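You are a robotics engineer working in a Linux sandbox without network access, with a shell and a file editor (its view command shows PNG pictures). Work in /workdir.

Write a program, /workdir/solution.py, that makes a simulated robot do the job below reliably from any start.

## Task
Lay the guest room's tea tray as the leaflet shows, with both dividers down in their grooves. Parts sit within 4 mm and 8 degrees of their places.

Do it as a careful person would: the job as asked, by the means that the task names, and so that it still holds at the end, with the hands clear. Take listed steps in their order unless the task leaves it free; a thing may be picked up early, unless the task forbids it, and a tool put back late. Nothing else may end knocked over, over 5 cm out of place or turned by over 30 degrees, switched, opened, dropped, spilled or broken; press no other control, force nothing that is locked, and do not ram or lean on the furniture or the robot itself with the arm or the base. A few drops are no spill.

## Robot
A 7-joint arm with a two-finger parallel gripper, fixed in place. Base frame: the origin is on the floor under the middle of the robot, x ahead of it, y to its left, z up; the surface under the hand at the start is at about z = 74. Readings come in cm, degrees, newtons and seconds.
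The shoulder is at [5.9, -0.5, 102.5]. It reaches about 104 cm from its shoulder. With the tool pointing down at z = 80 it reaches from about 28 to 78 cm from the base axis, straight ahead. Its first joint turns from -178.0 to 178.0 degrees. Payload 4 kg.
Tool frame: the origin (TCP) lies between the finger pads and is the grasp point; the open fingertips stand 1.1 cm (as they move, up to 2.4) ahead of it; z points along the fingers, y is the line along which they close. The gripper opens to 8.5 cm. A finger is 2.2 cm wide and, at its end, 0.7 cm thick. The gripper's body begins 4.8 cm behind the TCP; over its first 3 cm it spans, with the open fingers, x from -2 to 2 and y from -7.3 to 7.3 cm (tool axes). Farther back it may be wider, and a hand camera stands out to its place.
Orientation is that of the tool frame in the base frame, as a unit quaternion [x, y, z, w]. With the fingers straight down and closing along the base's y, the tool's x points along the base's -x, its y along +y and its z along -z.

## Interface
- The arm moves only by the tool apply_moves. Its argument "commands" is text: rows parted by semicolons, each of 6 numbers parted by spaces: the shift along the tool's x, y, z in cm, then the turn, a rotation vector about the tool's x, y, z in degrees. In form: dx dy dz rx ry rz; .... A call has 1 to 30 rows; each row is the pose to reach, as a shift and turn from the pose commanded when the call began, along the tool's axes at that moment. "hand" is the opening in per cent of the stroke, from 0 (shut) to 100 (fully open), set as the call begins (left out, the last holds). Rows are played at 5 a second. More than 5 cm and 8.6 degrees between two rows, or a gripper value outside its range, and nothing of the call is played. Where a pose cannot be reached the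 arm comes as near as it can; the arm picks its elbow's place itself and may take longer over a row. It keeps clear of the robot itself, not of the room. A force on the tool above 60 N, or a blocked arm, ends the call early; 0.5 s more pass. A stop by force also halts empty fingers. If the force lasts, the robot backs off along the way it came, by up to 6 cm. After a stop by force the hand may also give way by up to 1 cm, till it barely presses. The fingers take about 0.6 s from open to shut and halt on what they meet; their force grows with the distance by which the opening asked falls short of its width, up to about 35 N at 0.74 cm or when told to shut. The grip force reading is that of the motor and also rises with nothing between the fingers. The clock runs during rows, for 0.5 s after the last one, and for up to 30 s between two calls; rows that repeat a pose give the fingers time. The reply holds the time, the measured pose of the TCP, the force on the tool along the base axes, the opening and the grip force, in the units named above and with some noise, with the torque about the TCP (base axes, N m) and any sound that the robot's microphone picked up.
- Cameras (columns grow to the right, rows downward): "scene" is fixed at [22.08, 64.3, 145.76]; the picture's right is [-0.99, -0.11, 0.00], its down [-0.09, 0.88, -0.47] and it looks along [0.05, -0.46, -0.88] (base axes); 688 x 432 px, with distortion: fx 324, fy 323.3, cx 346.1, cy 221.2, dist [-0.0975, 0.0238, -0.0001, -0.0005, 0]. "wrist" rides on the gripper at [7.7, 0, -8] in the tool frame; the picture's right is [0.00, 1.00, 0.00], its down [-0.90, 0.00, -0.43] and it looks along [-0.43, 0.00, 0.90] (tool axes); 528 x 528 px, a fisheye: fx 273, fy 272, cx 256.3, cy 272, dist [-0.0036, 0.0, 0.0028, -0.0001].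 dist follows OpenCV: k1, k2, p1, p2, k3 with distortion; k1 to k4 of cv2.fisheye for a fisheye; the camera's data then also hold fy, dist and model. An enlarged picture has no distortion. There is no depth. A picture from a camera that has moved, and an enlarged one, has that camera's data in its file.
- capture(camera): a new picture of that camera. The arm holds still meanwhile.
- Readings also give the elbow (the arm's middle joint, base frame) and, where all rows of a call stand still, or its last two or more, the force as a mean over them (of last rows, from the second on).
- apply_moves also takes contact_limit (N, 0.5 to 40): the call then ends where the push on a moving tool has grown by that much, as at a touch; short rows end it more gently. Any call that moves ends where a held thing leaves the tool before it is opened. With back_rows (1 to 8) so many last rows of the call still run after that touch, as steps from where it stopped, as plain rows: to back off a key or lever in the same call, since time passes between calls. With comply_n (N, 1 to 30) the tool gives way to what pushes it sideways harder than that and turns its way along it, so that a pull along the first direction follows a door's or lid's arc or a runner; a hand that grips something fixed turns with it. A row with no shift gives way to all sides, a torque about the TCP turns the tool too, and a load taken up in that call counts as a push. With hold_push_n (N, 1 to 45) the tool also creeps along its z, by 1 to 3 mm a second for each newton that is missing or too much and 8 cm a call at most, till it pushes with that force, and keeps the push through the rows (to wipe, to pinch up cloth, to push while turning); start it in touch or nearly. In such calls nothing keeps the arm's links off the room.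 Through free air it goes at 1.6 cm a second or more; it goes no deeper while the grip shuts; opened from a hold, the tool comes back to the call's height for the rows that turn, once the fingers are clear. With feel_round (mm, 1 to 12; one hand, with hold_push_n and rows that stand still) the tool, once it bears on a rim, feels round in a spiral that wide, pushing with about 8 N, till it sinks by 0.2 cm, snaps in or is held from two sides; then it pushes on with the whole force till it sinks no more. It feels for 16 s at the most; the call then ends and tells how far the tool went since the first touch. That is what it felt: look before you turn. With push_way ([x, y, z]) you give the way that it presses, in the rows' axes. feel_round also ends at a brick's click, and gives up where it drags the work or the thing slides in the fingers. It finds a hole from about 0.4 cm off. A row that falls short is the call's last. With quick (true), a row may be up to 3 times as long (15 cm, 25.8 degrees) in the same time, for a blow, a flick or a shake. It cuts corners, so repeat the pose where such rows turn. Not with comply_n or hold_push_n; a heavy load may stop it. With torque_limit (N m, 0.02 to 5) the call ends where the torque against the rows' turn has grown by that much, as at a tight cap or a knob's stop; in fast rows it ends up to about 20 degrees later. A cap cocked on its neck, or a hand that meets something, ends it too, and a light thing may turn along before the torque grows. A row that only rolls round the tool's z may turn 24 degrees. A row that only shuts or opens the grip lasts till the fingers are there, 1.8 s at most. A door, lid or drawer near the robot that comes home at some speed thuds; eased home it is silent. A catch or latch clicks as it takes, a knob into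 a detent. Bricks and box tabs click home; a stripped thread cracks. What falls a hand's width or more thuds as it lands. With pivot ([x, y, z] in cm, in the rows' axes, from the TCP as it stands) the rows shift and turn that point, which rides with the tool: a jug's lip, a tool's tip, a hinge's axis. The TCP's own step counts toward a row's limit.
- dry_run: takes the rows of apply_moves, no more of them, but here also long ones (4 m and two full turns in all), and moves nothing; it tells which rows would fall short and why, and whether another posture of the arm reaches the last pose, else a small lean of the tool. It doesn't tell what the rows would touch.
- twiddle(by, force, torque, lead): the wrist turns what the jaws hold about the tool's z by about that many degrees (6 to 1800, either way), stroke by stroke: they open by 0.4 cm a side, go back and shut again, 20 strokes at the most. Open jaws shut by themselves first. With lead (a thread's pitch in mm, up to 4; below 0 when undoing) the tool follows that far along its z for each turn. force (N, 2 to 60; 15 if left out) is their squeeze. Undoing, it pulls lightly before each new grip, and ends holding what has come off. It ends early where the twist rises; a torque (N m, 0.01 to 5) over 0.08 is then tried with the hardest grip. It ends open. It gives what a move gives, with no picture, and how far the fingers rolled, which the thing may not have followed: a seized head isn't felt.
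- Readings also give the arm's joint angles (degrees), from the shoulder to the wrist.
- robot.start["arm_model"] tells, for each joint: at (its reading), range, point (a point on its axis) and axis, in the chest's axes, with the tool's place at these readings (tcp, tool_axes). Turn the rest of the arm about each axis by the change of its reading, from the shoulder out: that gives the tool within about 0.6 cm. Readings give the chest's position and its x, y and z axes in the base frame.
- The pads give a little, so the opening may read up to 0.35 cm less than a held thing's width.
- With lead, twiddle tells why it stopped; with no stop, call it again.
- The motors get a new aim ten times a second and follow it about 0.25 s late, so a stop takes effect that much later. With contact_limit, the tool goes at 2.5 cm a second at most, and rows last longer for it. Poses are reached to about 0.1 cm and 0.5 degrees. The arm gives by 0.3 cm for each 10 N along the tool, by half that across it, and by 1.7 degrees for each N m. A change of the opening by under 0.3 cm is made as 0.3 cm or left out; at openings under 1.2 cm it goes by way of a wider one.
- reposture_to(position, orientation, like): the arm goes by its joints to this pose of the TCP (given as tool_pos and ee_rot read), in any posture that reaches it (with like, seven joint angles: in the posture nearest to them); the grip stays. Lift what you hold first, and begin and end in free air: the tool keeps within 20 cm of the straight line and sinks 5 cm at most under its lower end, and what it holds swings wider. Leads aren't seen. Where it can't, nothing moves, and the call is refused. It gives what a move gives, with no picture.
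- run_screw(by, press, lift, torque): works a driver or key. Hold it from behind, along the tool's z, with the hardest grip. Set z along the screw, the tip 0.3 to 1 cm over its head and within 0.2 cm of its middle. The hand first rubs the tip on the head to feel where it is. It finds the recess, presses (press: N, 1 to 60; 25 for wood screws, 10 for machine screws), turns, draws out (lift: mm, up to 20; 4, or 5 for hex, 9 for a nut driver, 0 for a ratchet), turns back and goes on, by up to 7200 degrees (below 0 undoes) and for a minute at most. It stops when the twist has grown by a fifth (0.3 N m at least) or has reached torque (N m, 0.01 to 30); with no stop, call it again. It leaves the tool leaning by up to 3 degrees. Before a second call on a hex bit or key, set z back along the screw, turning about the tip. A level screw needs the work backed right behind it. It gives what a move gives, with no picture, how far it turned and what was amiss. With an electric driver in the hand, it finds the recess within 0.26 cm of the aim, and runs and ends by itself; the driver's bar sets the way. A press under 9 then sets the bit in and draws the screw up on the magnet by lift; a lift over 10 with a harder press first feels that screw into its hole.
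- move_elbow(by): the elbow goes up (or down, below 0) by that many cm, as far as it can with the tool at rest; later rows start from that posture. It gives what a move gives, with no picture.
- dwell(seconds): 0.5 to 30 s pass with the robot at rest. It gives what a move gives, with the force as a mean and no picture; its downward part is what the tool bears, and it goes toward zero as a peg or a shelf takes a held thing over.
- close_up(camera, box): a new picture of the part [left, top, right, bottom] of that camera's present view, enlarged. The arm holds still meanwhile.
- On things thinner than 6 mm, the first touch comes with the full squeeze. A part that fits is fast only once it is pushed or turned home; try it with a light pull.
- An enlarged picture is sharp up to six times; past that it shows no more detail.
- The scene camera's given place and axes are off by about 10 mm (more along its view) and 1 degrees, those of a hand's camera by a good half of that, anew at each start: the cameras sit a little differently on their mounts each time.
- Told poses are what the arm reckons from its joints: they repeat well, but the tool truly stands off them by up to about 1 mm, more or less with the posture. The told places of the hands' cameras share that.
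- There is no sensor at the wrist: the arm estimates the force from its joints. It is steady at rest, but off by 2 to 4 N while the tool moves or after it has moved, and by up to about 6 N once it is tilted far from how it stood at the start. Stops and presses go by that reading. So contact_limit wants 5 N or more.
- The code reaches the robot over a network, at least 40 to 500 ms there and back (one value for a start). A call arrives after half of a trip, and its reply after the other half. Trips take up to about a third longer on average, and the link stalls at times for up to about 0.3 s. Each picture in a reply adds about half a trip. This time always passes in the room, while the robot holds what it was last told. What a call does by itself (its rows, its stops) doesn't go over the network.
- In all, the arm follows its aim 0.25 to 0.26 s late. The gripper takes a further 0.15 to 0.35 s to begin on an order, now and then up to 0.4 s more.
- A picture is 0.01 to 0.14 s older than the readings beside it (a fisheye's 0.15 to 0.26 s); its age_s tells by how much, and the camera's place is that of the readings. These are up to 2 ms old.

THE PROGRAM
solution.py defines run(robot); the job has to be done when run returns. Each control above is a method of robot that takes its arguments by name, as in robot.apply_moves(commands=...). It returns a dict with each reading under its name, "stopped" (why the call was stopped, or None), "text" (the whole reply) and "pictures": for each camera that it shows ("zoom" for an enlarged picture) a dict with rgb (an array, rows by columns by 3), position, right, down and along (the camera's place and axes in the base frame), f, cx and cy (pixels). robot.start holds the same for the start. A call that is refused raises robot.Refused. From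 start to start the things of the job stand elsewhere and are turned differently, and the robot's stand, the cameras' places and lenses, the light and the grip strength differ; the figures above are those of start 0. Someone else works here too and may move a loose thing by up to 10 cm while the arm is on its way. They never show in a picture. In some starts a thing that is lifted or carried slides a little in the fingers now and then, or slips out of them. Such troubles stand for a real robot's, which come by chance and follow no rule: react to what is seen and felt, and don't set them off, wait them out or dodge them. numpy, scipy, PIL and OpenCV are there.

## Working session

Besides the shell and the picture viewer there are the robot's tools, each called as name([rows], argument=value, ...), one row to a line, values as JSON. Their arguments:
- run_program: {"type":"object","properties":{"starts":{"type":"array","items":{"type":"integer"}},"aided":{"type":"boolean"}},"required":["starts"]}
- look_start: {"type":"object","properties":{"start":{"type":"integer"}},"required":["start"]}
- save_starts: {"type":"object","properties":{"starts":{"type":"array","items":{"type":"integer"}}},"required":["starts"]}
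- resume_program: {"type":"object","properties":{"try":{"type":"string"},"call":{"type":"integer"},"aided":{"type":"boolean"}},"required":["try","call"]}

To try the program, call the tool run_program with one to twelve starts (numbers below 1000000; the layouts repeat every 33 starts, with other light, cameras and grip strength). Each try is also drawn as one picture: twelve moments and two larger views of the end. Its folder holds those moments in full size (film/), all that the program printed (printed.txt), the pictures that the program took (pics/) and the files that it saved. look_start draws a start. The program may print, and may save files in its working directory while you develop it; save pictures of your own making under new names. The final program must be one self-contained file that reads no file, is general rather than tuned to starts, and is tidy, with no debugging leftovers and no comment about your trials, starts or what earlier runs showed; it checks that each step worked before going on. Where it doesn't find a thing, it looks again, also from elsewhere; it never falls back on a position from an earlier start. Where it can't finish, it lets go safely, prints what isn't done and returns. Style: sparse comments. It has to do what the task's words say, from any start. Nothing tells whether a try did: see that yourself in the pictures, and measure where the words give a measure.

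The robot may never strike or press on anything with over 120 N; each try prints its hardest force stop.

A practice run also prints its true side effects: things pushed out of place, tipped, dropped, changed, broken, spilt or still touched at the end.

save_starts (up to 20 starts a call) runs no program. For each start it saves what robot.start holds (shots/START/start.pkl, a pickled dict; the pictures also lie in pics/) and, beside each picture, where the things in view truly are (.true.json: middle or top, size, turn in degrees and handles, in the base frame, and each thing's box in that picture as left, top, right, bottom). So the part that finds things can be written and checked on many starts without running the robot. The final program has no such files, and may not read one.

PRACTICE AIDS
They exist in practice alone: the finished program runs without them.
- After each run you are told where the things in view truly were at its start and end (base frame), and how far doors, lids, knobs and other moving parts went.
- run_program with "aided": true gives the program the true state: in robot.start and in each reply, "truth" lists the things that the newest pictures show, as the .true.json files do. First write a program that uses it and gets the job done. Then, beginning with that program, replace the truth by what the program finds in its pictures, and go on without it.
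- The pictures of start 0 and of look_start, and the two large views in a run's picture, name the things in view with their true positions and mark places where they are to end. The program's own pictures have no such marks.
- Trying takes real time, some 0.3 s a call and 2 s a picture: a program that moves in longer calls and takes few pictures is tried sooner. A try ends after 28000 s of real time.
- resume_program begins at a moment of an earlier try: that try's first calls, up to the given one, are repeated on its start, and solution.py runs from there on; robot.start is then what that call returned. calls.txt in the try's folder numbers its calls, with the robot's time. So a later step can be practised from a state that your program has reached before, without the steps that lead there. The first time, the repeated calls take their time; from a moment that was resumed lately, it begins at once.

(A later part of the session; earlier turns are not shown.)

```bash
cd /workdir; cat dev/p3_*.py dev/p4_*.py
```

```text
# ---------------------------------------------------------------- pictures

def camera_pose(picture):
    axes = np.stack([picture['right'], picture['down'], picture['along']], 1)
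    return pose(picture['position'], Rotation.from_matrix(axes).as_matrix())


class View:
    """An enlarged, and so undistorted, picture of the hand's camera."""

    def __init__(self, picture, hand=()):
        self.image = picture['rgb'].astype(np.float32)
        self.told = self.pose = camera_pose(picture)
        self.f, self.centre = picture['f'], np.array([picture['cx'], picture['cy']])
        self.hand = list(hand)
        self.blurs = {}
        self.white = None

    @property
    def eye(self):
        return self.pose[:3, 3]

    def project(self, points):
        seen = apply(inv(self.pose), points)
        return seen[..., :2] / np.maximum(seen[..., 2:], .1) * self.f + self.centre

    def scale(self, points):
        """Pixels per cm."""
        return self.f / np.maximum((points - self.eye) @ self.pose[:3, 2], .1)

    def shows(self, points, solids=()):
        pixels = self.project(points)
        ok = (pixels > 4).all(1) & (pixels < np.array(self.image.shape[1::-1]) - 5).all(1)
        for solid, grow in [(s, .15) for s in self.hand] + [(s, -.08) for s in solids]:
            if ok.any():
                ok[ok] = ~solid.hides(points[ok], self.eye, grow)
        return ok

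    def blurred(self, sigma):
        level = max(0, round(2 * np.log2(sigma / .7)))
        if level not in self.blurs:
            self.blurs[level] = cv2.GaussianBlur(self.image, (0, 0), .7 * 2 ** (level / 2))
        return self.blurs[level]

    def balance(self, board_points=None):
        """Takes the picture's white point from the blue of the board."""
        if board_points is not None and len(board_points) > 20:
            blue = chroma(sample(self.blurred(2), self.project(board_points)[None])[0])
        else:
            rgb = self.blurred(2)[::5, ::5].reshape(-1, 3)
            blue = chroma(rgb[rgb.mean(1) >= min(60, rgb.mean())])
            warmth = blue @ [1, -1]
            blue = blue[warmth < np.percentile(warmth, 1) + .25]
        self.white = np.median(blue, 0) + [.17, -.18]

    def likeness(self, rgb, colour):
        hue, tolerance, least, most = COLOURS[colour]
        tint = chroma(rgb) - self.white
        off = np.abs(wrap(np.degrees(np.arctan2(tint[..., 1], tint[..., 0])) - hue))
        depth = norm(tint)
        return (np.clip((tolerance - off) / 8 + .5, 0, 1) * np.clip((depth - least) / .1 + .5, 0, 1)
                * np.clip((most - depth) / .1 + .5, 0, 1)).astype(np.float32)


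def chroma(rgb):
    return np.log((rgb[..., ::2] + 6) / (rgb[..., 1:2] + 6))


def sample(image, pixels):
    pixels = pixels.astype(np.float32)
    return cv2.remap(image, pixels[..., 0], pixels[..., 1], cv2.INTER_LINEAR)


def visible_edges(view, shape, T, solids):
    """The shape's edge points that the view shows, their normals in the picture, and which are polar."""
    edges = shape.outline(apply(inv(T), view.eye))
    edges = edges[view.shows(apply(T, edges[:, 0]), [s.at(T) for s in shape.hiding] + list(solids))]
    pixels = view.project(apply(T, edges[:, 0]))
    along = view.project(apply(T, edges[:, 0] + .01 * edges[:, 1])) - pixels
    normals = unit(along)[:, ::-1] * [1, -1]
    darker = view.project(apply(T, edges[:, 0] + .01 * edges[:, 4])) - pixels
    normals[(darker * normals).sum(1) < 0] *= -1
    long_enough = norm(along) > .003 * view.scale(apply(T, edges[:, 0]))
    return edges[long_enough, 0], normals[long_enough], edges[long_enough, 4].any(1)


def visible_skin(view, shape, T, solids):
    facing = (unit(apply(inv(T), view.eye) - shape.skin) * shape.normals).sum(1)
    ok = (facing > .25) & view.shows(apply(T, shape.skin), solids)
    return apply(T, shape.skin[ok]), shape.paint[ok], facing[ok]


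def find_edges(view, points, normals, polar, reach):
    """Searches across each edge point for a step in the picture. Gives its pixel and its contrast."""
    pixels = view.project(points)
    step = np.maximum(reach * view.scale(points) / 10, .35)
    ticks, each = np.arange(-12, 13), np.arange(len(points))
    profile = sample(view.blurred(np.median(step)),
                     pixels[:, None] + normals[:, None] * (ticks * step[:, None])[..., None])
    drop = profile[:, :-2] - profile[:, 2:]
    strength = np.where(polar[:, None], drop.sum(2) / 3 ** .5, norm(drop))
    peaks = (strength[:, 1:-1] >= strength[:, :-2]) & (strength[:, 1:-1] > strength[:, 2:])
    best = (peaks * np.sqrt(strength[:, 1:-1].clip(0)) * np.exp(-(ticks[2:-2] / 11) ** 2)).argmax(1)
    a, b, c = (strength[each, best + k] for k in range(3))
    offset = (ticks[2:-2][best] + np.clip(.5 * (a - c) / np.minimum(a - 2 * b + c, -1e-6), -1, 1)) * step
    contrast = peaks[each, best] * b / np.minimum(step, 1.5) / (profile[each, best + 2].mean(1) + 40)
    return pixels + normals * offset[:, None], contrast


def match_edges(views, shape, T, solids, reach):
    matches = []
    for view in views:
        points, normals, polar = visible_edges(view, shape, T, solids)
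        if len(points) > 3:
            found, contrast = find_edges(view, apply(T, points), normals, polar, reach)
            matches.append((view, points, normals, found, np.clip(contrast / .06 - .3, 0, 1)))
    return matches


def misfit(matches, T):
    return np.concatenate([((view.project(apply(T, points)) - found) * normals).sum(1) / view.scale(apply(T, points))
                           for view, points, normals, found, _ in matches])


def robust_step(residual, x, weights, sigma, spreads):
    """One outlier-proof Gauss-Newton step; x is drawn to zero with the given spreads."""
    r = residual(x)
    J = np.stack([(residual(x + 1e-4 * e) - r) / 1e-4 for e in np.eye(len(x))], 1)
    prior, dx = 1 / np.square(spreads), np.zeros(len(x))
    for widen in (2.5, 1.8, 1.3, 1, 1):
        w = weights / (1 + ((r + J @ dx) / (sigma * widen)) ** 2) ** 2 / (2 * sigma) ** 2
        dx = -np.linalg.solve(J.T @ (w[:, None] * J) + np.diag(prior), J.T @ (w * r) + prior * x)
    return x + dx


def fit_pose(views, shape, start, solids=(), reaches=(.5, .4, .3, .2, .15), spreads=(1, 1, 1, 10, 10, 10),
             axes=np.eye(3)):
    """Draws the shape's edges onto those in the views. The spreads tell how far it may shift and turn."""
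    def moved(x):
        return nudged(start, np.r_[axes @ x[:3], axes @ x[3:]])

    x = np.zeros(6)
    for reach in reaches:
        matches = match_edges(views, shape, moved(x), solids, reach)
        if matches:
            weights = np.concatenate([m[4] for m in matches])
            x = robust_step(lambda y: misfit(matches, moved(y)), x, weights, reach / 4, spreads)
    return moved(x)


def calibrate(views, tray_shape, tray):
    """Finds how the camera really sits on the hand, with the tray as the target. Gives both poses."""
    def place(x):
        mount = nudged(pose(), x[:6])
        for view in views:
            view.pose = view.told @ mount
        return mount, nudged(tray, x[6:])

    x = np.zeros(12)
    for reach in (1.6, 1.6, 1.2, 1.2, .8, .8, .5, .5, .3, .3, .2, .2):
        matches = match_edges(views, tray_shape, place(x)[1], (), reach)
        weights = np.concatenate([m[4] for m in matches]) / 10
        x = robust_step(lambda y: misfit(matches, place(y)[1]), x, weights, reach / 4,
                        [1, 1, 1, 1, 1, 1, 5, 5, .03, .02, .02, 10])
    return place(x)


def edge_support(views, shape, T, solids=()):
    """The share of the visible edge points that the views confirm, and their number."""
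    good = []
    for match in match_edges(views, shape, T, solids, .25):
        tolerance = .08 + 1.2 / match[0].scale(T[:3, 3])
        good.append(match[4] * np.exp(-(misfit([match], T) / tolerance) ** 2))
    count = sum(map(len, good))
    return (np.concatenate(good).sum() / (count + 5) if good else 0.), count


def colour_support(views, shape, T, solids=()):
    """How well the views show the shape's colours where they should be."""
    sums = np.zeros((len(COLOURS), 2))
    for view in views:
        points, paint, facing = visible_skin(view, shape, T, solids)
        for colour in set(paint):
            rgb = sample(view.blurred(1), view.project(points[paint == colour])[None])[0]
            sums[colour] += view.likeness(rgb, colour) @ facing[paint == colour], facing[paint == colour].sum()
    sums[shape.colour] *= 3
    return sums[:, 0].sum() / (sums[:, 1].sum() + 1)


# ---------------------------------------------------------------- searching

class Plan:
    """A view laid out on a level plane: cells along the base's x and y about a centre."""

    def __init__(self, view, centre, cells, cell):
        self.view, self.centre, self.cells, self.cell = view, np.array(centre, float), cells, cell
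        ticks = np.arange(-cells, cells + 1) * cell
        self.points = grid(ticks, ticks, [0.]).reshape(len(ticks), len(ticks), 3) + centre
        self.shown = view.shows(self.points.reshape(-1, 3)).reshape(len(ticks), -1)
        self.image = sample(view.blurred(max(.7, .5 * cell * view.scale(self.centre))), view.project(self.points))

    def cells_of(self, points):
        eye = self.view.eye
        on_plane = eye + (points - eye) * ((self.centre[2] - eye[2]) / (points[:, 2:] - eye[2]))
        return (on_plane - self.centre)[:, :2] / self.cell + self.cells

    def colours(self, colour):
        return self.view.likeness(self.image, colour) * self.shown

    def edges(self):
        """Edge strength for eight directions of the edge's normal."""
        gx, gy = (cv2.Sobel(self.image, -1, *order) / (self.image.mean(2, keepdims=True) + 40)
                  for order in ((0, 1), (1, 0)))
        xx, yy, xy = (gx * gx).sum(2), (gy * gy).sum(2), (gx * gy).sum(2)
        power = xx + yy + 1e-6
        power_max = cv2.dilate(power, np.ones((3, 3), np.uint8))
        strength = np.clip(np.sqrt(power) / .6, 0, 1) * np.sqrt(power / power_max) * self.shown
        return np.array([strength * (((xx - yy) * np.cos(a) + 2 * xy * np.sin(a)) / power).clip(0) ** 2
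                         for a in np.arange(8) * np.pi / 4], np.float32)


def smooth(layer, cells):
    return cv2.GaussianBlur(layer.astype(np.float32), (0, 0), cells)


def peaks(score, points, count, apart):
    """The points of the highest scores, no two of them close together."""
    found = []
    while len(found) < count and score.max() > .01:
        found.append(points[np.unravel_index(score.argmax(), score.shape)])
        score = score * (norm(points - found[-1]) > apart)
    return found


def tray_hints(view, centre):
    """Places where the tray's colour shows amid the board's."""
    plan = Plan(view, centre, 75, .8)
    return peaks(smooth(plan.colours(TRAY), 7) * smooth(plan.colours(BLUE), 16), plan.points, 2, 10)


def hints(views, shape, centre, radius, likely, count):
    """Places about the centre where a patch of the shape's colour shows, or for a cup its rim."""
    cell = .3
    height = 6.4 if shape.colour == WHITE else min(.7 * shape.size[2], 4.5)
    plans = [Plan(view, centre + height * UP, int(radius / cell), cell) for view in views]
    seen = np.maximum(sum(plan.shown for plan in plans), 1)
    disc = cv2.getStructuringElement(cv2.MORPH_ELLIPSE, (31, 31))
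    patches = 0
    for plan in plans:
        colour = smooth(plan.colours(shape.colour), 1.5)
        patches += (colour - cv2.dilate(cv2.morphologyEx(colour, cv2.MORPH_OPEN, disc), disc[::3, ::3])).clip(0)
    score = smooth(patches / seen, 5)
    if shape.colour == WHITE:
        edges, out = sum(plan.edges() for plan in plans) / seen, circle(2.75)
        bins = np.round(np.arctan2(out[:, 1], out[:, 0]) * 8 / np.pi).astype(int) % 8
        score = .25 * score + np.mean([np.roll(edges[b], -np.round(o[:2] * 2.8 / cell).astype(int), (0, 1))
                                       for b, o in zip(bins, out)], 0)
    elif WHITE in shape.paint:
        score *= .5 + smooth(sum(plan.colours(WHITE) for plan in plans) / seen, 5)
    return peaks(score * likely(plans[0].points), plans[0].points, count, 3.5)


def sweep(views, shape, start, span, solids):
    """Tries all headings and small shifts about the start pose. Gives the two likeliest poses."""
    shifts, top = 14, apply(start, shape.skin)[:, 2].max()
    headings = np.arange(0, span, 5 if shape.cell > .3 else 10)
    poses = [nudged(start, np.array([0, 0, 0, 0, 0, h])) for h in headings]
    sums = np.zeros((2, len(poses), 2 * shifts + 1, 2 * shifts + 1))
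    counts = np.full((2, len(poses), 1, 1), 10.)
    cells = shifts + int((norm(shape.hull).max() + 3) / shape.cell)
    for view in views:
        plan = Plan(view, [*start[:2, 3], top], cells, shape.cell)
        paints = sorted(set(shape.paint))
        layers = plan.edges(), np.array([plan.colours(c) * (.5 + .5 * (c == shape.colour)) for c in paints])
        windows = [np.lib.stride_tricks.sliding_window_view(m, sums.shape[2:], (1, 2)) for m in layers]
        for k, T in enumerate(poses):
            edges = shape.outline(apply(inv(T), view.eye))[::2]
            edges = edges[view.shows(apply(T, edges[:, 0]), [s.at(T) for s in shape.hiding] + solids)]
            at = plan.cells_of(apply(T, edges[:, 0]))
            along = plan.cells_of(apply(T, edges[:, 0] + .01 * edges[:, 1])) - at
            bins = np.round(np.arctan2(along[:, 0], -along[:, 1]) * 8 / np.pi).astype(int) % 8
            skin, paint, _ = (a[::2] for a in visible_skin(view, shape, T, solids))
            for m, (layer, cell) in enumerate([(bins, at), (np.searchsorted(paints, paint), plan.cells_of(skin))]):
                cell = np.round(cell).astype(int) - shifts
                ok = ((cell >= 0) & (cell < windows[m].shape[1])).all(1)
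                sums[m, k] += windows[m][layer[ok], cell[ok, 0], cell[ok, 1]].sum(0)
                counts[m, k] += ok.sum()
    score = sums[0] / counts[0] + .35 * sums[1] / counts[1]
    found = []
    for _ in range(min(2, len(poses))):
        k, i, j = np.unravel_index(score.argmax(), score.shape)
        found.append((score[k, i, j], pose([(i - shifts) * shape.cell, (j - shifts) * shape.cell, 0]) @ poses[k]))
        score[np.abs(wrap((headings - headings[k]) * 360 / span)) < 50] = 0
    return found


def tumble(views, shape, centre, solids, twins):
    """Poses of any tilt near the centre that cover most of the shape's colours, save those of its twins."""
    cell, reach = .4, np.array([22, 22, 20])
    points = centre + cell * grid(*[np.arange(-n, n + 1) for n in reach])
    paints = sorted(set(shape.paint))
    pick = np.linspace(0, len(shape.skin) - 1, min(len(shape.skin), 170)).astype(int)
    skin, normals, paint = shape.skin[pick], shape.normals[pick], np.searchsorted(paints, shape.paint[pick])
    votes = []
    for view in views:
        rgb = sample(view.blurred(1.5), view.project(points).reshape(2 * reach[0] + 1, -1, 2)).reshape(-1, 3)
        counted = view.shows(points, solids) & view.shows(view.eye + 2 * (points - view.eye), twins)
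        votes.append([(view.likeness(rgb, colour) - .4) * counted for colour in paints])
    votes = np.where(np.min([solid.distance(points) for solid in solids], 0) < -.8, -.3, votes)

    def scores(turns, places):
        R = turns.as_matrix()
        cells = np.round((skin @ R.transpose(0, 2, 1) + (places - centre)[:, None]) / cell).astype(int) + reach
        index = np.ravel_multi_index(cells.transpose(2, 0, 1), 2 * reach + 1, mode='clip')
        return sum((vote[paint, index] * ((unit(view.eye - places)[:, None] @ R)[:, 0] @ normals.T).clip(0)).sum(1)
                   for view, vote in zip(views, votes))

    rng, kept, brood = np.random.default_rng(0), 80, 24
    turns, places = Rotation.from_quat(rng.normal(size=(5000, 4))), centre + rng.uniform(-1, 1, (5000, 3)) * [3, 3, 5]
    best = scores(turns, places).argsort()[-kept:]
    for step in np.geomspace(1, .12, 18):
        parents = np.repeat(best, brood)
        change = step * rng.normal(size=(len(parents), 6)) * (np.arange(len(parents)) % brood > 0)[:, None]
        turns, places = Rotation.from_rotvec(.3 * change[:, 3:]) * turns[parents], places[parents] + .8 * change[:, :3]
        score = scores(turns, places)
        best = score.reshape(kept, brood).argmax(1) + brood * np.arange(kept)
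    found = []
    for k in best[np.argsort(-score[best])]:
        T = pose(places[k], turns[k].as_matrix())
        if all(np.dot(offset(shape, T, other), (12, 1)) > 15 for other in found):
            found.append(T)
    return found[:10]


# ---------------------------------------------------------------- the arm

OPEN = 8.5
UPPER_ARM, FOREARM, WRIST_TO_TCP = 42.1, 31.4, 31.
REACH = 72.3
HOUSINGS = [Solid((0, 0, -23), (8, 8, 26.4), 4), Solid((8.1, 0, -9.5), (3.4, 2.8, 3.2)),
            Solid((-4, 0, -10), (2.4, 4, 3.7)), Solid((5.7, 0, -14.8), (4.6, 9.2, 2.8))]


class Trouble(Exception):
    """A step did not work; the part has to be looked for and tried again."""


def tip_ahead(opening):
    return np.sqrt(5.715 ** 2 - (opening / 2 - .49) ** 2) - 3.25


def finger_solids(opening):
    def link(a, b, width):
        way = np.subtract(b, a)
        return Solid((0, *np.add(a, b) / 2), (width, 1.3, norm(way) + 1), R=rot('x', -np.degrees(np.arctan2(*way))))

    half, tip = opening / 2, tip_ahead(opening)
    finger = [Solid((0, half + .375, tip - 1.9), (2.2, .75, 3.8)), Solid((0, half + .65, tip - 2.3), (1.5, 1.3, 3.4)),
              Solid((0, half + 1.55, tip - 5), (2.8, 3.1, 2)),
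              link((5.5 + .17 * half, -7 - .4 * half), (half + 2.5, tip - 5.1), 2.8),
              link((1.3, -7.7), (half + .8, tip - 4.7), 3.9)]
    return finger + [s.at(pose(R=rot('z', 180))) for s in finger] + [Solid((0, 0, -7.4), (4, 7, 5.2))]


@functools.lru_cache(None)
def hand_points(opening):
    return np.vstack([s.surface(1.1) for s in finger_solids(opening)[:2] + finger_solids(opening)[5:7]]
                     + [s.surface(2) for s in finger_solids(opening) + HOUSINGS[1:]] + [HOUSINGS[0].surface(3.5)])


def heading_and_lean(T):
    """Splits a tool's orientation into a heading about the upright and a lean that follows it."""
    z, w = Rotation.from_matrix(T[:3, :3] @ DOWN).as_quat()[2:]
    heading = 2 * np.degrees(np.arctan2(z, w))
    return heading, turn_of(T[:3, :3] @ DOWN @ rot('z', -heading))


def backed(T, distance):
    return T @ pose(-distance * UP)


class Arm:
    def __init__(self, robot):
        self.robot, self.reading = robot, robot.start
        joints = robot.start['arm_model']['point']
        self.shoulder = np.array([*joints[0][:2], joints[1][2]]) + robot.start['chest position']
        self.lens = robot.start['pictures']['wrist']
        self.camera = inv(self.pose) @ camera_pose(self.lens)
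        self.mount = pose()

    @property
    def pose(self):
        return pose(self.reading['tool_pos'], Rotation.from_quat(self.reading['ee_rot']).as_matrix())

    @property
    def opening(self):
        return self.reading['opening']

    @property
    def squeezes(self):
        return self.reading['gripper_force'] > 1.5 and self.opening > .05

    def bearing(self, point):
        return np.degrees(np.arctan2(*(point - self.shoulder)[1::-1]))

    def wrist(self, T):
        return T[:3, 3] - WRIST_TO_TCP * T[:3, 2]

    def twist(self, T):
        """About what the last joint reads at this pose."""
        return wrap(heading_and_lean(T)[0] - self.bearing(self.wrist(T)))

    def reaches(self, T, limit=REACH):
        way = self.wrist(T) - self.shoulder
        span = norm(way)
        if not 28 < span < limit or norm(way[:2]) < 18:
            return False
        slope = np.arcsin(way[2] / span) - np.arccos((span ** 2 + FOREARM ** 2 - UPPER_ARM ** 2) / (2 * span * FOREARM))
        return angle_between(np.r_[unit(way[:2]) * np.cos(slope), np.sin(slope)], T[:3, 2]) < 112

    def eased(self, T, limit=REACH):
        """The pose, leaned about the TCP as far as it takes to reach it."""
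        way = (T[:3, 3] - self.shoulder) * [1, 1, 0]
        axis = np.cross(unit(way), UP) * np.sign(norm(way) - 45)
        leaned = (nudged(T, np.r_[NONE, angle * axis]) for angle in range(60))
        return next((G for G in leaned if self.reaches(G, limit)), T)

    def way_to(self, goal, pace=4.4):
        """Poses on the straight line to the goal, turning the way that the last joint allows."""
        here = self.pose
        (first, lean), (_, last_lean) = heading_and_lean(here), heading_and_lean(goal)
        wound = self.bearing(self.wrist(here)) + self.reading['joint angles'][6]
        first, last = wound + wrap(first - wound), self.bearing(self.wrist(goal)) + self.twist(goal)
        turning = np.hypot(last - first, norm(last_lean - lean)) + min(abs(last - first), norm(last_lean - lean)) / 2
        count = int(max(norm(goal[:3, 3] - here[:3, 3]) / pace, turning / min(8, 3 * pace))) + 1
        return [pose(here[:3, 3] + t * (goal[:3, 3] - here[:3, 3]),
                     turn(lean + t * (last_lean - lean)) @ rot('z', first + t * (last - first)) @ DOWN)
                for t in np.arange(1, count + 1) / count]

    def follow(self, poses, pace=4.5, **options):
        """Moves through the poses by at most pace a row. Gives why the arm stopped early, if it did."""
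        dense = [self.pose]
        for goal in poses:
            last = dense[-1]
            step = np.r_[goal[:3, 3] - last[:3, 3], turn_of(goal[:3, :3] @ last[:3, :3].T)]
            count = int(max(norm(step[:3]) / pace, norm(step[3:]) / 8.1)) + 1
            dense += [nudged(last, step * k / count) for k in range(1, count + 1)]
        dense = dense[1:]
        while dense:
            rows = [inv(self.pose) @ T for T in dense[:29]]
            text = '; '.join(' '.join(f'{v:.3f}' for v in (*T[:3, 3], *turn_of(T[:3, :3]))) for T in rows + rows[-1:])
            try:
                self.reading = self.robot.apply_moves(commands=text, **options)
            except self.robot.Refused as refusal:
                raise Trouble(f'a move was refused: {refusal}')
            if self.reading['stopped']:
                return self.reading['stopped']
            dense = dense[29:]
        return None

    def move(self, poses, pace=4.5, **options):
        stopped = self.follow(poses, pace, **options)
        if stopped or norm(self.pose[:3, 3] - poses[-1][:3, 3]) > .6:
            raise Trouble(f'the arm stopped short: {stopped or "out of reach"}')

    def grip(self, opening):
        hand = float(np.clip(100 * opening / OPEN, 0, 100))
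        for _ in range(2):
            self.reading = self.robot.apply_moves(commands='0 0 0 0 0 0', hand=round(hand, 1))
            if not self.reading['stopped']:
                break

    def look(self, centre, radius):
        """An enlarged picture of what lies within the radius of a point."""
        seen = apply(inv(self.pose @ self.camera @ self.mount), centre)
        pixel = self.lens['f'] * np.arctan2(norm(seen[:2]), seen[2]) * unit(seen[:2]) + [self.lens['cx'], self.lens['cy']]
        half = max(self.lens['f'] * np.arctan(radius / norm(seen)), 44)
        size = np.array(self.lens['rgb'].shape[1::-1])
        pixel = np.clip(pixel, half, size - half)
        reply = self.robot.close_up(camera='wrist', box=[int(v) for v in (*(pixel - half), *(pixel + half))])
        view = View(reply['pictures']['zoom'], [s.at(self.pose) for s in finger_solids(self.opening)])
        view.pose = view.told @ self.mount
        return view
```

```bash
cd /workdir; cat dev/p5_*.py
```

```text
# ---------------------------------------------------------------- what is known of the room

TABLE = 74.
TOP = TABLE + Board.size[2]
TRAY_SHAPE, BOARD, RACK, DIVIDER, POT, BISCUIT, CUP = Tray(), Board(), Rack(), Divider(), Pot(), Biscuit(), Cup()
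TEA, COFFEE, SUGAR = Carton('tea carton', GREEN), Carton('coffee carton', BROWN), Carton('sugar carton', YELLOW)


def resting(shape, R, point, floor):
    return pose([*point[:2], floor - (shape.hull @ R[2]).min()], R)


class Slot:
    """A part's place in the tray's frame. Depth is how far it sinks below the rim around it."""

    def __init__(self, name, shape, x, y, floor, rim, heading=0):
        self.name, self.shape, self.depth = name, shape, rim - floor
        self.pose = resting(shape, rot('z', heading), (x, y), floor)

    def holds(self, T):
        off = T[:3, 3] - self.pose[:3, 3]
        return norm(off[:2]) < .26 and abs(off[2]) < .33 and offset(self.shape, T, self.pose)[1] < 4.5


# In the leaflet's order.
SLOTS = [Slot('left divider', DIVIDER, -2.6, 5.8, 2, 5), Slot('right divider', DIVIDER, 2.6, 5.8, 2, 5),
         Slot('tea carton', TEA, -5.2, 5.8, 2, 7), Slot('coffee carton', COFFEE, 0, 5.8, 2, 7),
         Slot('sugar carton', SUGAR, 5.2, 5.8, 2, 7),
         Slot('left milk pot', POT, -12.4, 5.8, .8, 1.5), Slot('right milk pot', POT, 12.4, 5.8, .8, 1.5),
         Slot('left biscuit carton', BISCUIT, -2.4, -5, 1, 1.5, 90),
         Slot('right biscuit carton', BISCUIT, 2.4, -5, 1, 1.5, 90),
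         Slot('left cup', CUP, -9.8, -4.8, 1.1, 1.5, 180), Slot('right cup', CUP, 9.8, -4.8, 1.1, 1.5)]


class Part:
    """Its pose is None while it is held or lost; it was last seen at last_seen.

    Views are the close pictures of it as it lies, missed the directions from which a grasp has failed.
    """

    def __init__(self, shape):
        self.shape, self.pose, self.last_seen, self.slot = shape, None, None, None
        self.views, self.missed = [], []

    def lose(self, point=None):
        self.last_seen = self.pose[:3, 3] if point is None else point
        self.pose, self.slot, self.views = None, None, []


class Room:
    def __init__(self):
        self.tray = self.board = self.rack = None
        self.parts = [Part(slot.shape) for slot in SLOTS]

    def floors(self):
        floors = [Solid((0, 0, TABLE - 5), (400, 400, 10))]
        for shape, T in ((BOARD, self.board), (TRAY_SHAPE, self.tray), (RACK, self.rack)):
            floors += placed(shape.solids[:2], T) if T is not None else []
        return floors

    def part_solids(self, but=None):
        return [s for p in self.parts if p is not but and p.pose is not None for s in placed(p.shape.solids, p.pose)]

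    def things(self, but=None):
        """What stands up from the floors. The space behind the board is left to the leaflet."""
        if self.board is None:
            return []
        leaflet = Solid((-4, 0, 0), (50, 10, 32)).at(pose((0, 31, 10.5), rot('x', -30)))
        return placed(TRAY_SHAPE.solids[2:], self.tray) + [leaflet.at(self.board)] + self.part_solids(but)

    def hiding(self, point, but=None):
        return near(self.floors()[2:] + placed(TRAY_SHAPE.solids[2:], self.tray) + self.part_solids(but), point, 13)

    def floors_at(self, point, doubt=1.2):
        """The heights on which a thing at about this point may lie."""
        around = np.vstack([NONE, doubt * circle(1, 1)]) + point * [1, 1, 0]
        tops = [(s.pose[2, 3] + s.half[2], s) for s in self.floors()]
        return set(np.max([np.where(s.distance(around + top * UP) < .01, top, 0) for top, s in tops], 0))

    def goal(self, slot):
        return self.tray @ slot.pose

    def seats(self):
        """Where a divider can stand."""
        rack = [self.rack @ pose((x, 0, 3.1)) for x in (-1.8, 1.8)] if self.rack is not None else []
        return rack + [self.goal(slot) for slot in SLOTS if slot.shape is DIVIDER]

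    def twins(self, shape):
        """The solids of the known things that have this shape's colour."""
        known = [(RACK, self.rack)] + [(part.shape, part.pose) for part in self.parts]
        return [s for other, T in known if T is not None and other.colour == shape.colour for s in placed(other.solids, T)]

    def on_tray(self, part):
        return (np.abs(apply(inv(self.tray), part.pose[:3, 3])) < np.array(TRAY_SHAPE.size) / 2)[:2].all()

    def loose(self, shape):
        return [p for p in self.parts if p.shape is shape and p.slot is None and p.pose is not None]

    def missing(self):
        return [slot for slot in SLOTS if all(part.slot is not slot for part in self.parts)]

    def free_spots(self, shoulder, but):
        """The emptiest places on the board that are easy to reach."""
        spots = apply(self.board, grid(spread(-33, 33, 2), spread(-11, 11, 2), [1.]))
        room = np.min([solid.distance(spots) for solid in self.floors()[2:] + self.things(but)], 0)
        score = np.minimum(room, 11) - .12 * np.abs(norm((spots - shoulder)[:, :2]) - 52)
        return peaks(np.where(room > 5, score + 10, 0), spots, 2, 20)


class Eyes:
    """Finds the tray and the parts with the hand's camera, and keeps the room up to date."""

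    def __init__(self, arm, room, planner):
        self.arm, self.room, self.planner = arm, room, planner

    def view(self, centre, side, height, radius, ahead=1., lean=0):
        """Looks at a point from above, with the camera turned by side from straight outward."""
        for lean in range(lean, 50, 4):
            R = rot('z', self.arm.bearing(centre)) @ rot('y', -lean) @ rot('z', side) @ DOWN
            goal = pose(centre - R @ [ahead, 0, height], R)
            if self.arm.reaches(goal, REACH - 2):
                break
        self.arm.follow(self.planner.route(goal))
        return self.look(centre, radius)

    def look(self, centre, radius):
        view = self.arm.look(centre, radius)
        if self.room.board is None:
            view.balance()
        else:
            points = apply(self.room.board, grid(spread(-38, 38, 1.5), spread(-16, 16, 1.5), [0.]))
            view.balance(points[view.shows(points, self.room.floors()[2:] + self.room.things())])
        return view

    def sides(self):
        """Two sides to look from, the nearer first."""
        first = 90 if self.arm.reading['joint angles'][6] > 0 else -90
        return first, -first

    def spot_tray(self, view, centre):
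        for hint in tray_hints(view, centre):
            start = sweep([view], TRAY_SHAPE, pose(hint), 360, [])[0][1]
            T = fit_pose([view], TRAY_SHAPE, start, (), (1.5, 1.2, 1, .7, .5, .4), (2, 2, 2, .1, .1, 5))
            if edge_support([view], TRAY_SHAPE, T)[0] > .45:
                return pose([*T[:2, 3], TOP], rot('z', turn_of(T[:3, :3])[2]))
        return None

    def tray_guesses(self):
        here = self.arm.pose[:3, 3] * [1, 1, 0] + TOP * UP
        yield self.spot_tray(self.look(apply(self.arm.pose, (4, 0, 30)), 45), here)
        for swing in (0, 30, -30, 60, -60, 90, -90):
            centre = self.arm.shoulder * [1, 1, 0] + rot('z', self.arm.bearing(here) + swing) @ [52, 0, TOP]
            yield self.spot_tray(self.view(centre, 90, 36, 36, 6), centre)

    def set_up(self):
        """Finds the tray, calibrates the camera on it, and finds the board, the rack and the parts."""
        room = self.room
        for guess in self.tray_guesses():
            if guess is None:
                continue
            views = [self.view(apply(guess, UP), side, height, 15, ahead, lean) for side, height, ahead, lean
                     in ((135, 24, 5, 0), (45, 15, 3, 0), (0, 24, 5, 20), (-45, 20, 7, 0), (-135, 16, 4, 0))]
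            mount, tray = calibrate(views, TRAY_SHAPE, guess)
            if edge_support(views, TRAY_SHAPE, tray)[0] > .5:
                break
        else:
            raise Trouble('the tray was not found')
        self.arm.mount, room.tray, room.board = mount, tray, tray @ pose((0, -2.5, 0))
        wide = self.overview(-90)
        self.arm.mount, room.tray = calibrate(views + wide, TRAY_SHAPE, tray)
        room.board = fit_pose(wide, BOARD, room.board, room.floors()[2:], (3, 2, 1.2, .7, .4), (3, 3, .01, .01, .01, 3))
        self.search_all(wide)

    def overview(self, side):
        centres = list(apply(self.room.board, [(x, 0, 2) for x in (-31, 0, 31)]))
        if norm(centres[0] - self.arm.pose[:3, 3]) > norm(centres[2] - self.arm.pose[:3, 3]):
            centres.reverse()
        return [self.view(centre, side, 27, 22, 2) for centre in centres]

    def lost(self):
        return [part for part in self.room.parts if part.pose is None]

    def search_all(self, views):
        """Searches the whole board, from more sides while something is missing."""
        centre = self.room.board[:3, 3]
        for side in (None, 90, 0):
            if side is not None:
                views = views + self.overview(side)
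            if self.room.rack is None:
                self.room.rack = self.search(RACK, views, centre, 45)
            for part in self.lost():
                part.pose = self.search(part.shape, views, centre, 54)
            if not self.lost():
                break

    def find_lost(self, needed):
        """Looks for newly lost parts where they were last seen, then everywhere; so too for a needed shape."""
        fresh = [part for part in self.lost() if part.last_seen is not None]
        for part in fresh:
            centre, part.last_seen, first = np.array([*part.last_seen[:2], TOP]), None, self.sides()[0]
            views = [self.view(centre + 2 * UP, side, 21, 17, -1) for side in (1.3 * first, 0, -1.3 * first)]
            self.follow_tray(views)
            if part.shape is DIVIDER:
                self.follow_rack(views, centre)
            part.pose = self.search(part.shape, views, centre, 17)
            part.views = views if part.pose is not None else []
        if any(part.pose is None for part in fresh) or not self.room.loose(needed):
            views = self.overview(-90)
            self.follow_tray(views)
            self.search_all(views)

    def likely(self, points):
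        """How likely a part that is looked for lies at each point."""
        points = points * [1, 1, 0] + (TOP + .5) * UP
        floors = self.room.floors()
        weight = np.clip(1 - floors[1].distance(points) / 20, 0, 1)
        for solid in floors[2:]:
            weight *= np.where(solid.distance(points) < 1.5, .5, 1)
        for solid in self.room.part_solids():
            weight *= solid.distance(points * [1, 1, 0] + solid.pose[2, 3] * UP) > .5
        return weight

    def search(self, shape, views, centre, radius):
        """The pose of a thing of this shape that is not yet accounted for, or None."""
        best, found = .8, None
        for showing, T in self.guesses(shape, views, centre, radius):
            hiding = self.room.hiding(T[:3, 3])
            T = self.settle(shape, showing, T, hiding)
            score = self.credit(shape, showing, T, hiding)
            if score > best:
                best, found = score, T
            elif best > 1.14:
                break
        return found

    def credit(self, shape, views, T, hiding):
        """How well the views bear out a pose; nothing where a thing could not lie so."""
        room = self.room
        edges, colours = edge_support(views, shape, T, hiding)[0], colour_support(views, shape, T, hiding)
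        if edges < .5 or colours < .25 or clearance(T[None, :3, 3], room.part_solids()) < .3:
            return 0
        if clearance(apply(T, shape.hull), room.floors() + room.things()) > .9:
            return 0
        mimics_rack = shape is DIVIDER and abs(T[2, 0]) > .9 and clearance(T[None, :3, 3], room.twins(shape)) < .8
        return edges + .5 * min(colours, .7) - .3 * mimics_rack

    def guesses(self, shape, views, centre, radius):
        """Poses that are worth a closer look, the likeliest first, each with the views that show it."""
        room = self.room
        for lift, seat in itertools.product((0, .7, 1.4, 2.1, 2.8), room.seats() if shape is DIVIDER else ()):
            yield views, raised(seat, lift)
        places = hints(views, shape, centre, radius, self.likely, 6)
        places = [(hint, [view for view in views if view.shows(hint[None])[0]]) for hint in places]
        for (R, span), (hint, showing) in itertools.product(shape.rests, places):
            for floor in room.floors_at(hint, 2) if showing else ():
                for _, T in sweep(showing, shape, resting(shape, R, hint, floor), span, room.hiding(hint)):
                    yield showing, T
        for hint, showing in places[:3] if shape is not RACK else ():
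            if len(showing) > 1:
                middle = np.array([*hint[:2], TOP + 5])
                for T in tumble(showing, shape, middle, room.floors()[:2] + room.hiding(middle), room.twins(shape)):
                    yield showing, T

    def settle(self, shape, views, start, hiding):
        """Fits a thing that lies about. Where it sits in a seat or lies level, it is set exactly so."""
        T = fit_pose(views, shape, start, hiding, (.6, .5, .4, .3, .2, .15), (1, 1, .4, 7, 7, 10))
        starts = [(resting(shape, nudged(T, np.r_[NONE, np.degrees(np.cross(T[:3, :3] @ R[2], UP))])[:3, :3], T[:3, 3], floor),
                   (1, 1, .01, .01, .01, 10))
                  for R in shape.levels for floor in self.room.floors_at(T[:3, 3], .8) if T[2, :3] @ R[2] > .99]
        if shape is DIVIDER:
            starts += [(seat @ pose(R=R), (.05, .05, .02, .2, .2, .3)) for seat in self.room.seats() for R in shape.alike]
        best = edge_support(views, shape, T, hiding)[0] - .05, T
        for level, spreads in starts:
            if norm(level[:3, 3] - T[:3, 3]) < 1.1 and norm(turn_of(level[:3, :3] @ T[:3, :3].T)) < 9:
                level = fit_pose(views, shape, level, hiding, (.4, .3, .2, .15), spreads)
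                best = max(best, (edge_support(views, shape, level, hiding)[0], level), key=lambda fit: fit[0])
        return best[1]

    def refit(self, part, view, keep=True):
        """Renews a part's pose with one more view. The part is lost where that view does not confirm it."""
        hiding = self.room.hiding(part.pose[:3, 3], part)
        T = self.settle(part.shape, part.views + [view], part.pose, hiding)
        support, count = edge_support([view], part.shape, T, hiding)
        if support < .5 * count / (count + 5):
            part.lose()
        else:
            part.pose, part.views = T, (part.views + [view] * keep)[-4:]
        return part.pose is not None

    def check_around(self, wanted):
        """Makes sure that the wanted part, the loose parts near it and the tray still lie where they were."""
        view = self.view(wanted.pose[:3, 3], self.sides()[0], 21, 17)
        self.follow_tray([view])
        lost = self.lost()
        for part in self.room.parts:
            if part.pose is not None and part.slot is None:
                points = apply(part.pose, part.shape.hull)
                if view.shows(points, self.room.hiding(part.pose[:3, 3], part)).mean() > .75:
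                    self.refit(part, view, part is wanted)
        if self.lost() != lost:
            raise Trouble('something has been moved')

    def follow_rack(self, views, centre):
        """Finds the rack again if the views show that it is no longer where it was."""
        room, before = self.room, self.room.rack
        if before is not None and any(view.shows(before[None, :3, 3])[0] for view in views):
            if colour_support(views, RACK, before, room.part_solids()) < .55:
                room.rack = None
                found = self.search(RACK, views, centre, 17)
                room.rack = before if found is None else found

    def tray_in(self, views, hiding=(), reaches=(.4, .3, .2, .15)):
        """The tray's pose as these views show it, or None where they show that it is not there."""
        hiding = self.room.part_solids() + list(hiding)
        T = fit_pose(views, TRAY_SHAPE, self.room.tray, hiding, reaches, (.3, .3, .01, .01, .01, .4))
        support, count = edge_support(views, TRAY_SHAPE, T, hiding)
        return self.room.tray if count < 25 else T if support > .35 else None

    def follow_tray(self, views):
        """Finds the tray again if the views show that it was moved; the parts on it went along."""
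        room = self.room
        tray = self.tray_in(views, reaches=(.8, .5, .3, .2))
        if tray is not None and norm(tray[:3, 3] - room.tray[:3, 3]) < .45:
            return
        views = [self.view(apply(room.tray, UP), side, 28, 26, 3) for side in self.sides()]
        guesses = (self.spot_tray(view, room.tray[:3, 3]) for view in views)
        guess = next((guess for guess in guesses if guess is not None), room.tray)
        tray = fit_pose(views, TRAY_SHAPE, guess, (), (.8, .5, .3, .2), (1, 1, .01, .01, .01, 3))
        if edge_support(views, TRAY_SHAPE, tray)[0] < .35:
            raise Trouble('the tray was not found again')
        for part in room.parts:
            if part.slot is not None:
                part.pose = tray @ inv(room.tray) @ part.pose
        room.tray = tray

    def inspect(self, part, slot):
        """Measures a part against its slot from two sides, and counts it as laid where it sits well."""
        room, shape, goal = self.room, part.shape, self.room.goal(slot)
        side = np.clip(self.arm.twist(self.arm.pose), -100, 100)
        views = [self.view(goal[:3, 3], s, 14, 8, -2.5) for s in (side, side - np.copysign(110, side))]
        hiding = room.hiding(goal[:3, 3], part)
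        fits = [fit_pose(views, shape, start, hiding, (.5, .4, .3, .2, .15, .1), (.3, .3, .3, 5, 5, 5))
                for start in (part.pose, goal)]
        support, part.pose = max(((edge_support(views, shape, T, hiding)[0], T) for T in fits), key=lambda fit: fit[0])
        tray = self.tray_in(views)
        if support > .55 and tray is not None and slot.holds(inv(tray) @ part.pose):
            part.slot = slot
        elif support > .7:
            part.slot, part.views = None, views
        else:
            part.lose()

    def review(self):
        """Looks over the laid tray, and inspects again whatever does not seem to sit as it did."""
        room = self.room
        views = [self.view(apply(room.tray, (x, 0, 4)), side, 19, 13) for x, side in ((-7, 70), (0, 0), (7, -70))]
        self.follow_tray(views)
        tray = self.tray_in(views)
        for part in room.parts:
            if part.slot is not None:
                hiding = room.hiding(part.pose[:3, 3], part)
                T = fit_pose(views, part.shape, part.pose, hiding, (.4, .3, .2, .15), (.3, .3, .05, 1, 1, 5))
                if tray is None or edge_support(views, part.shape, T, hiding)[0] < .45 or not part.slot.holds(inv(tray) @ T):
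                    self.inspect(part, part.slot)
```

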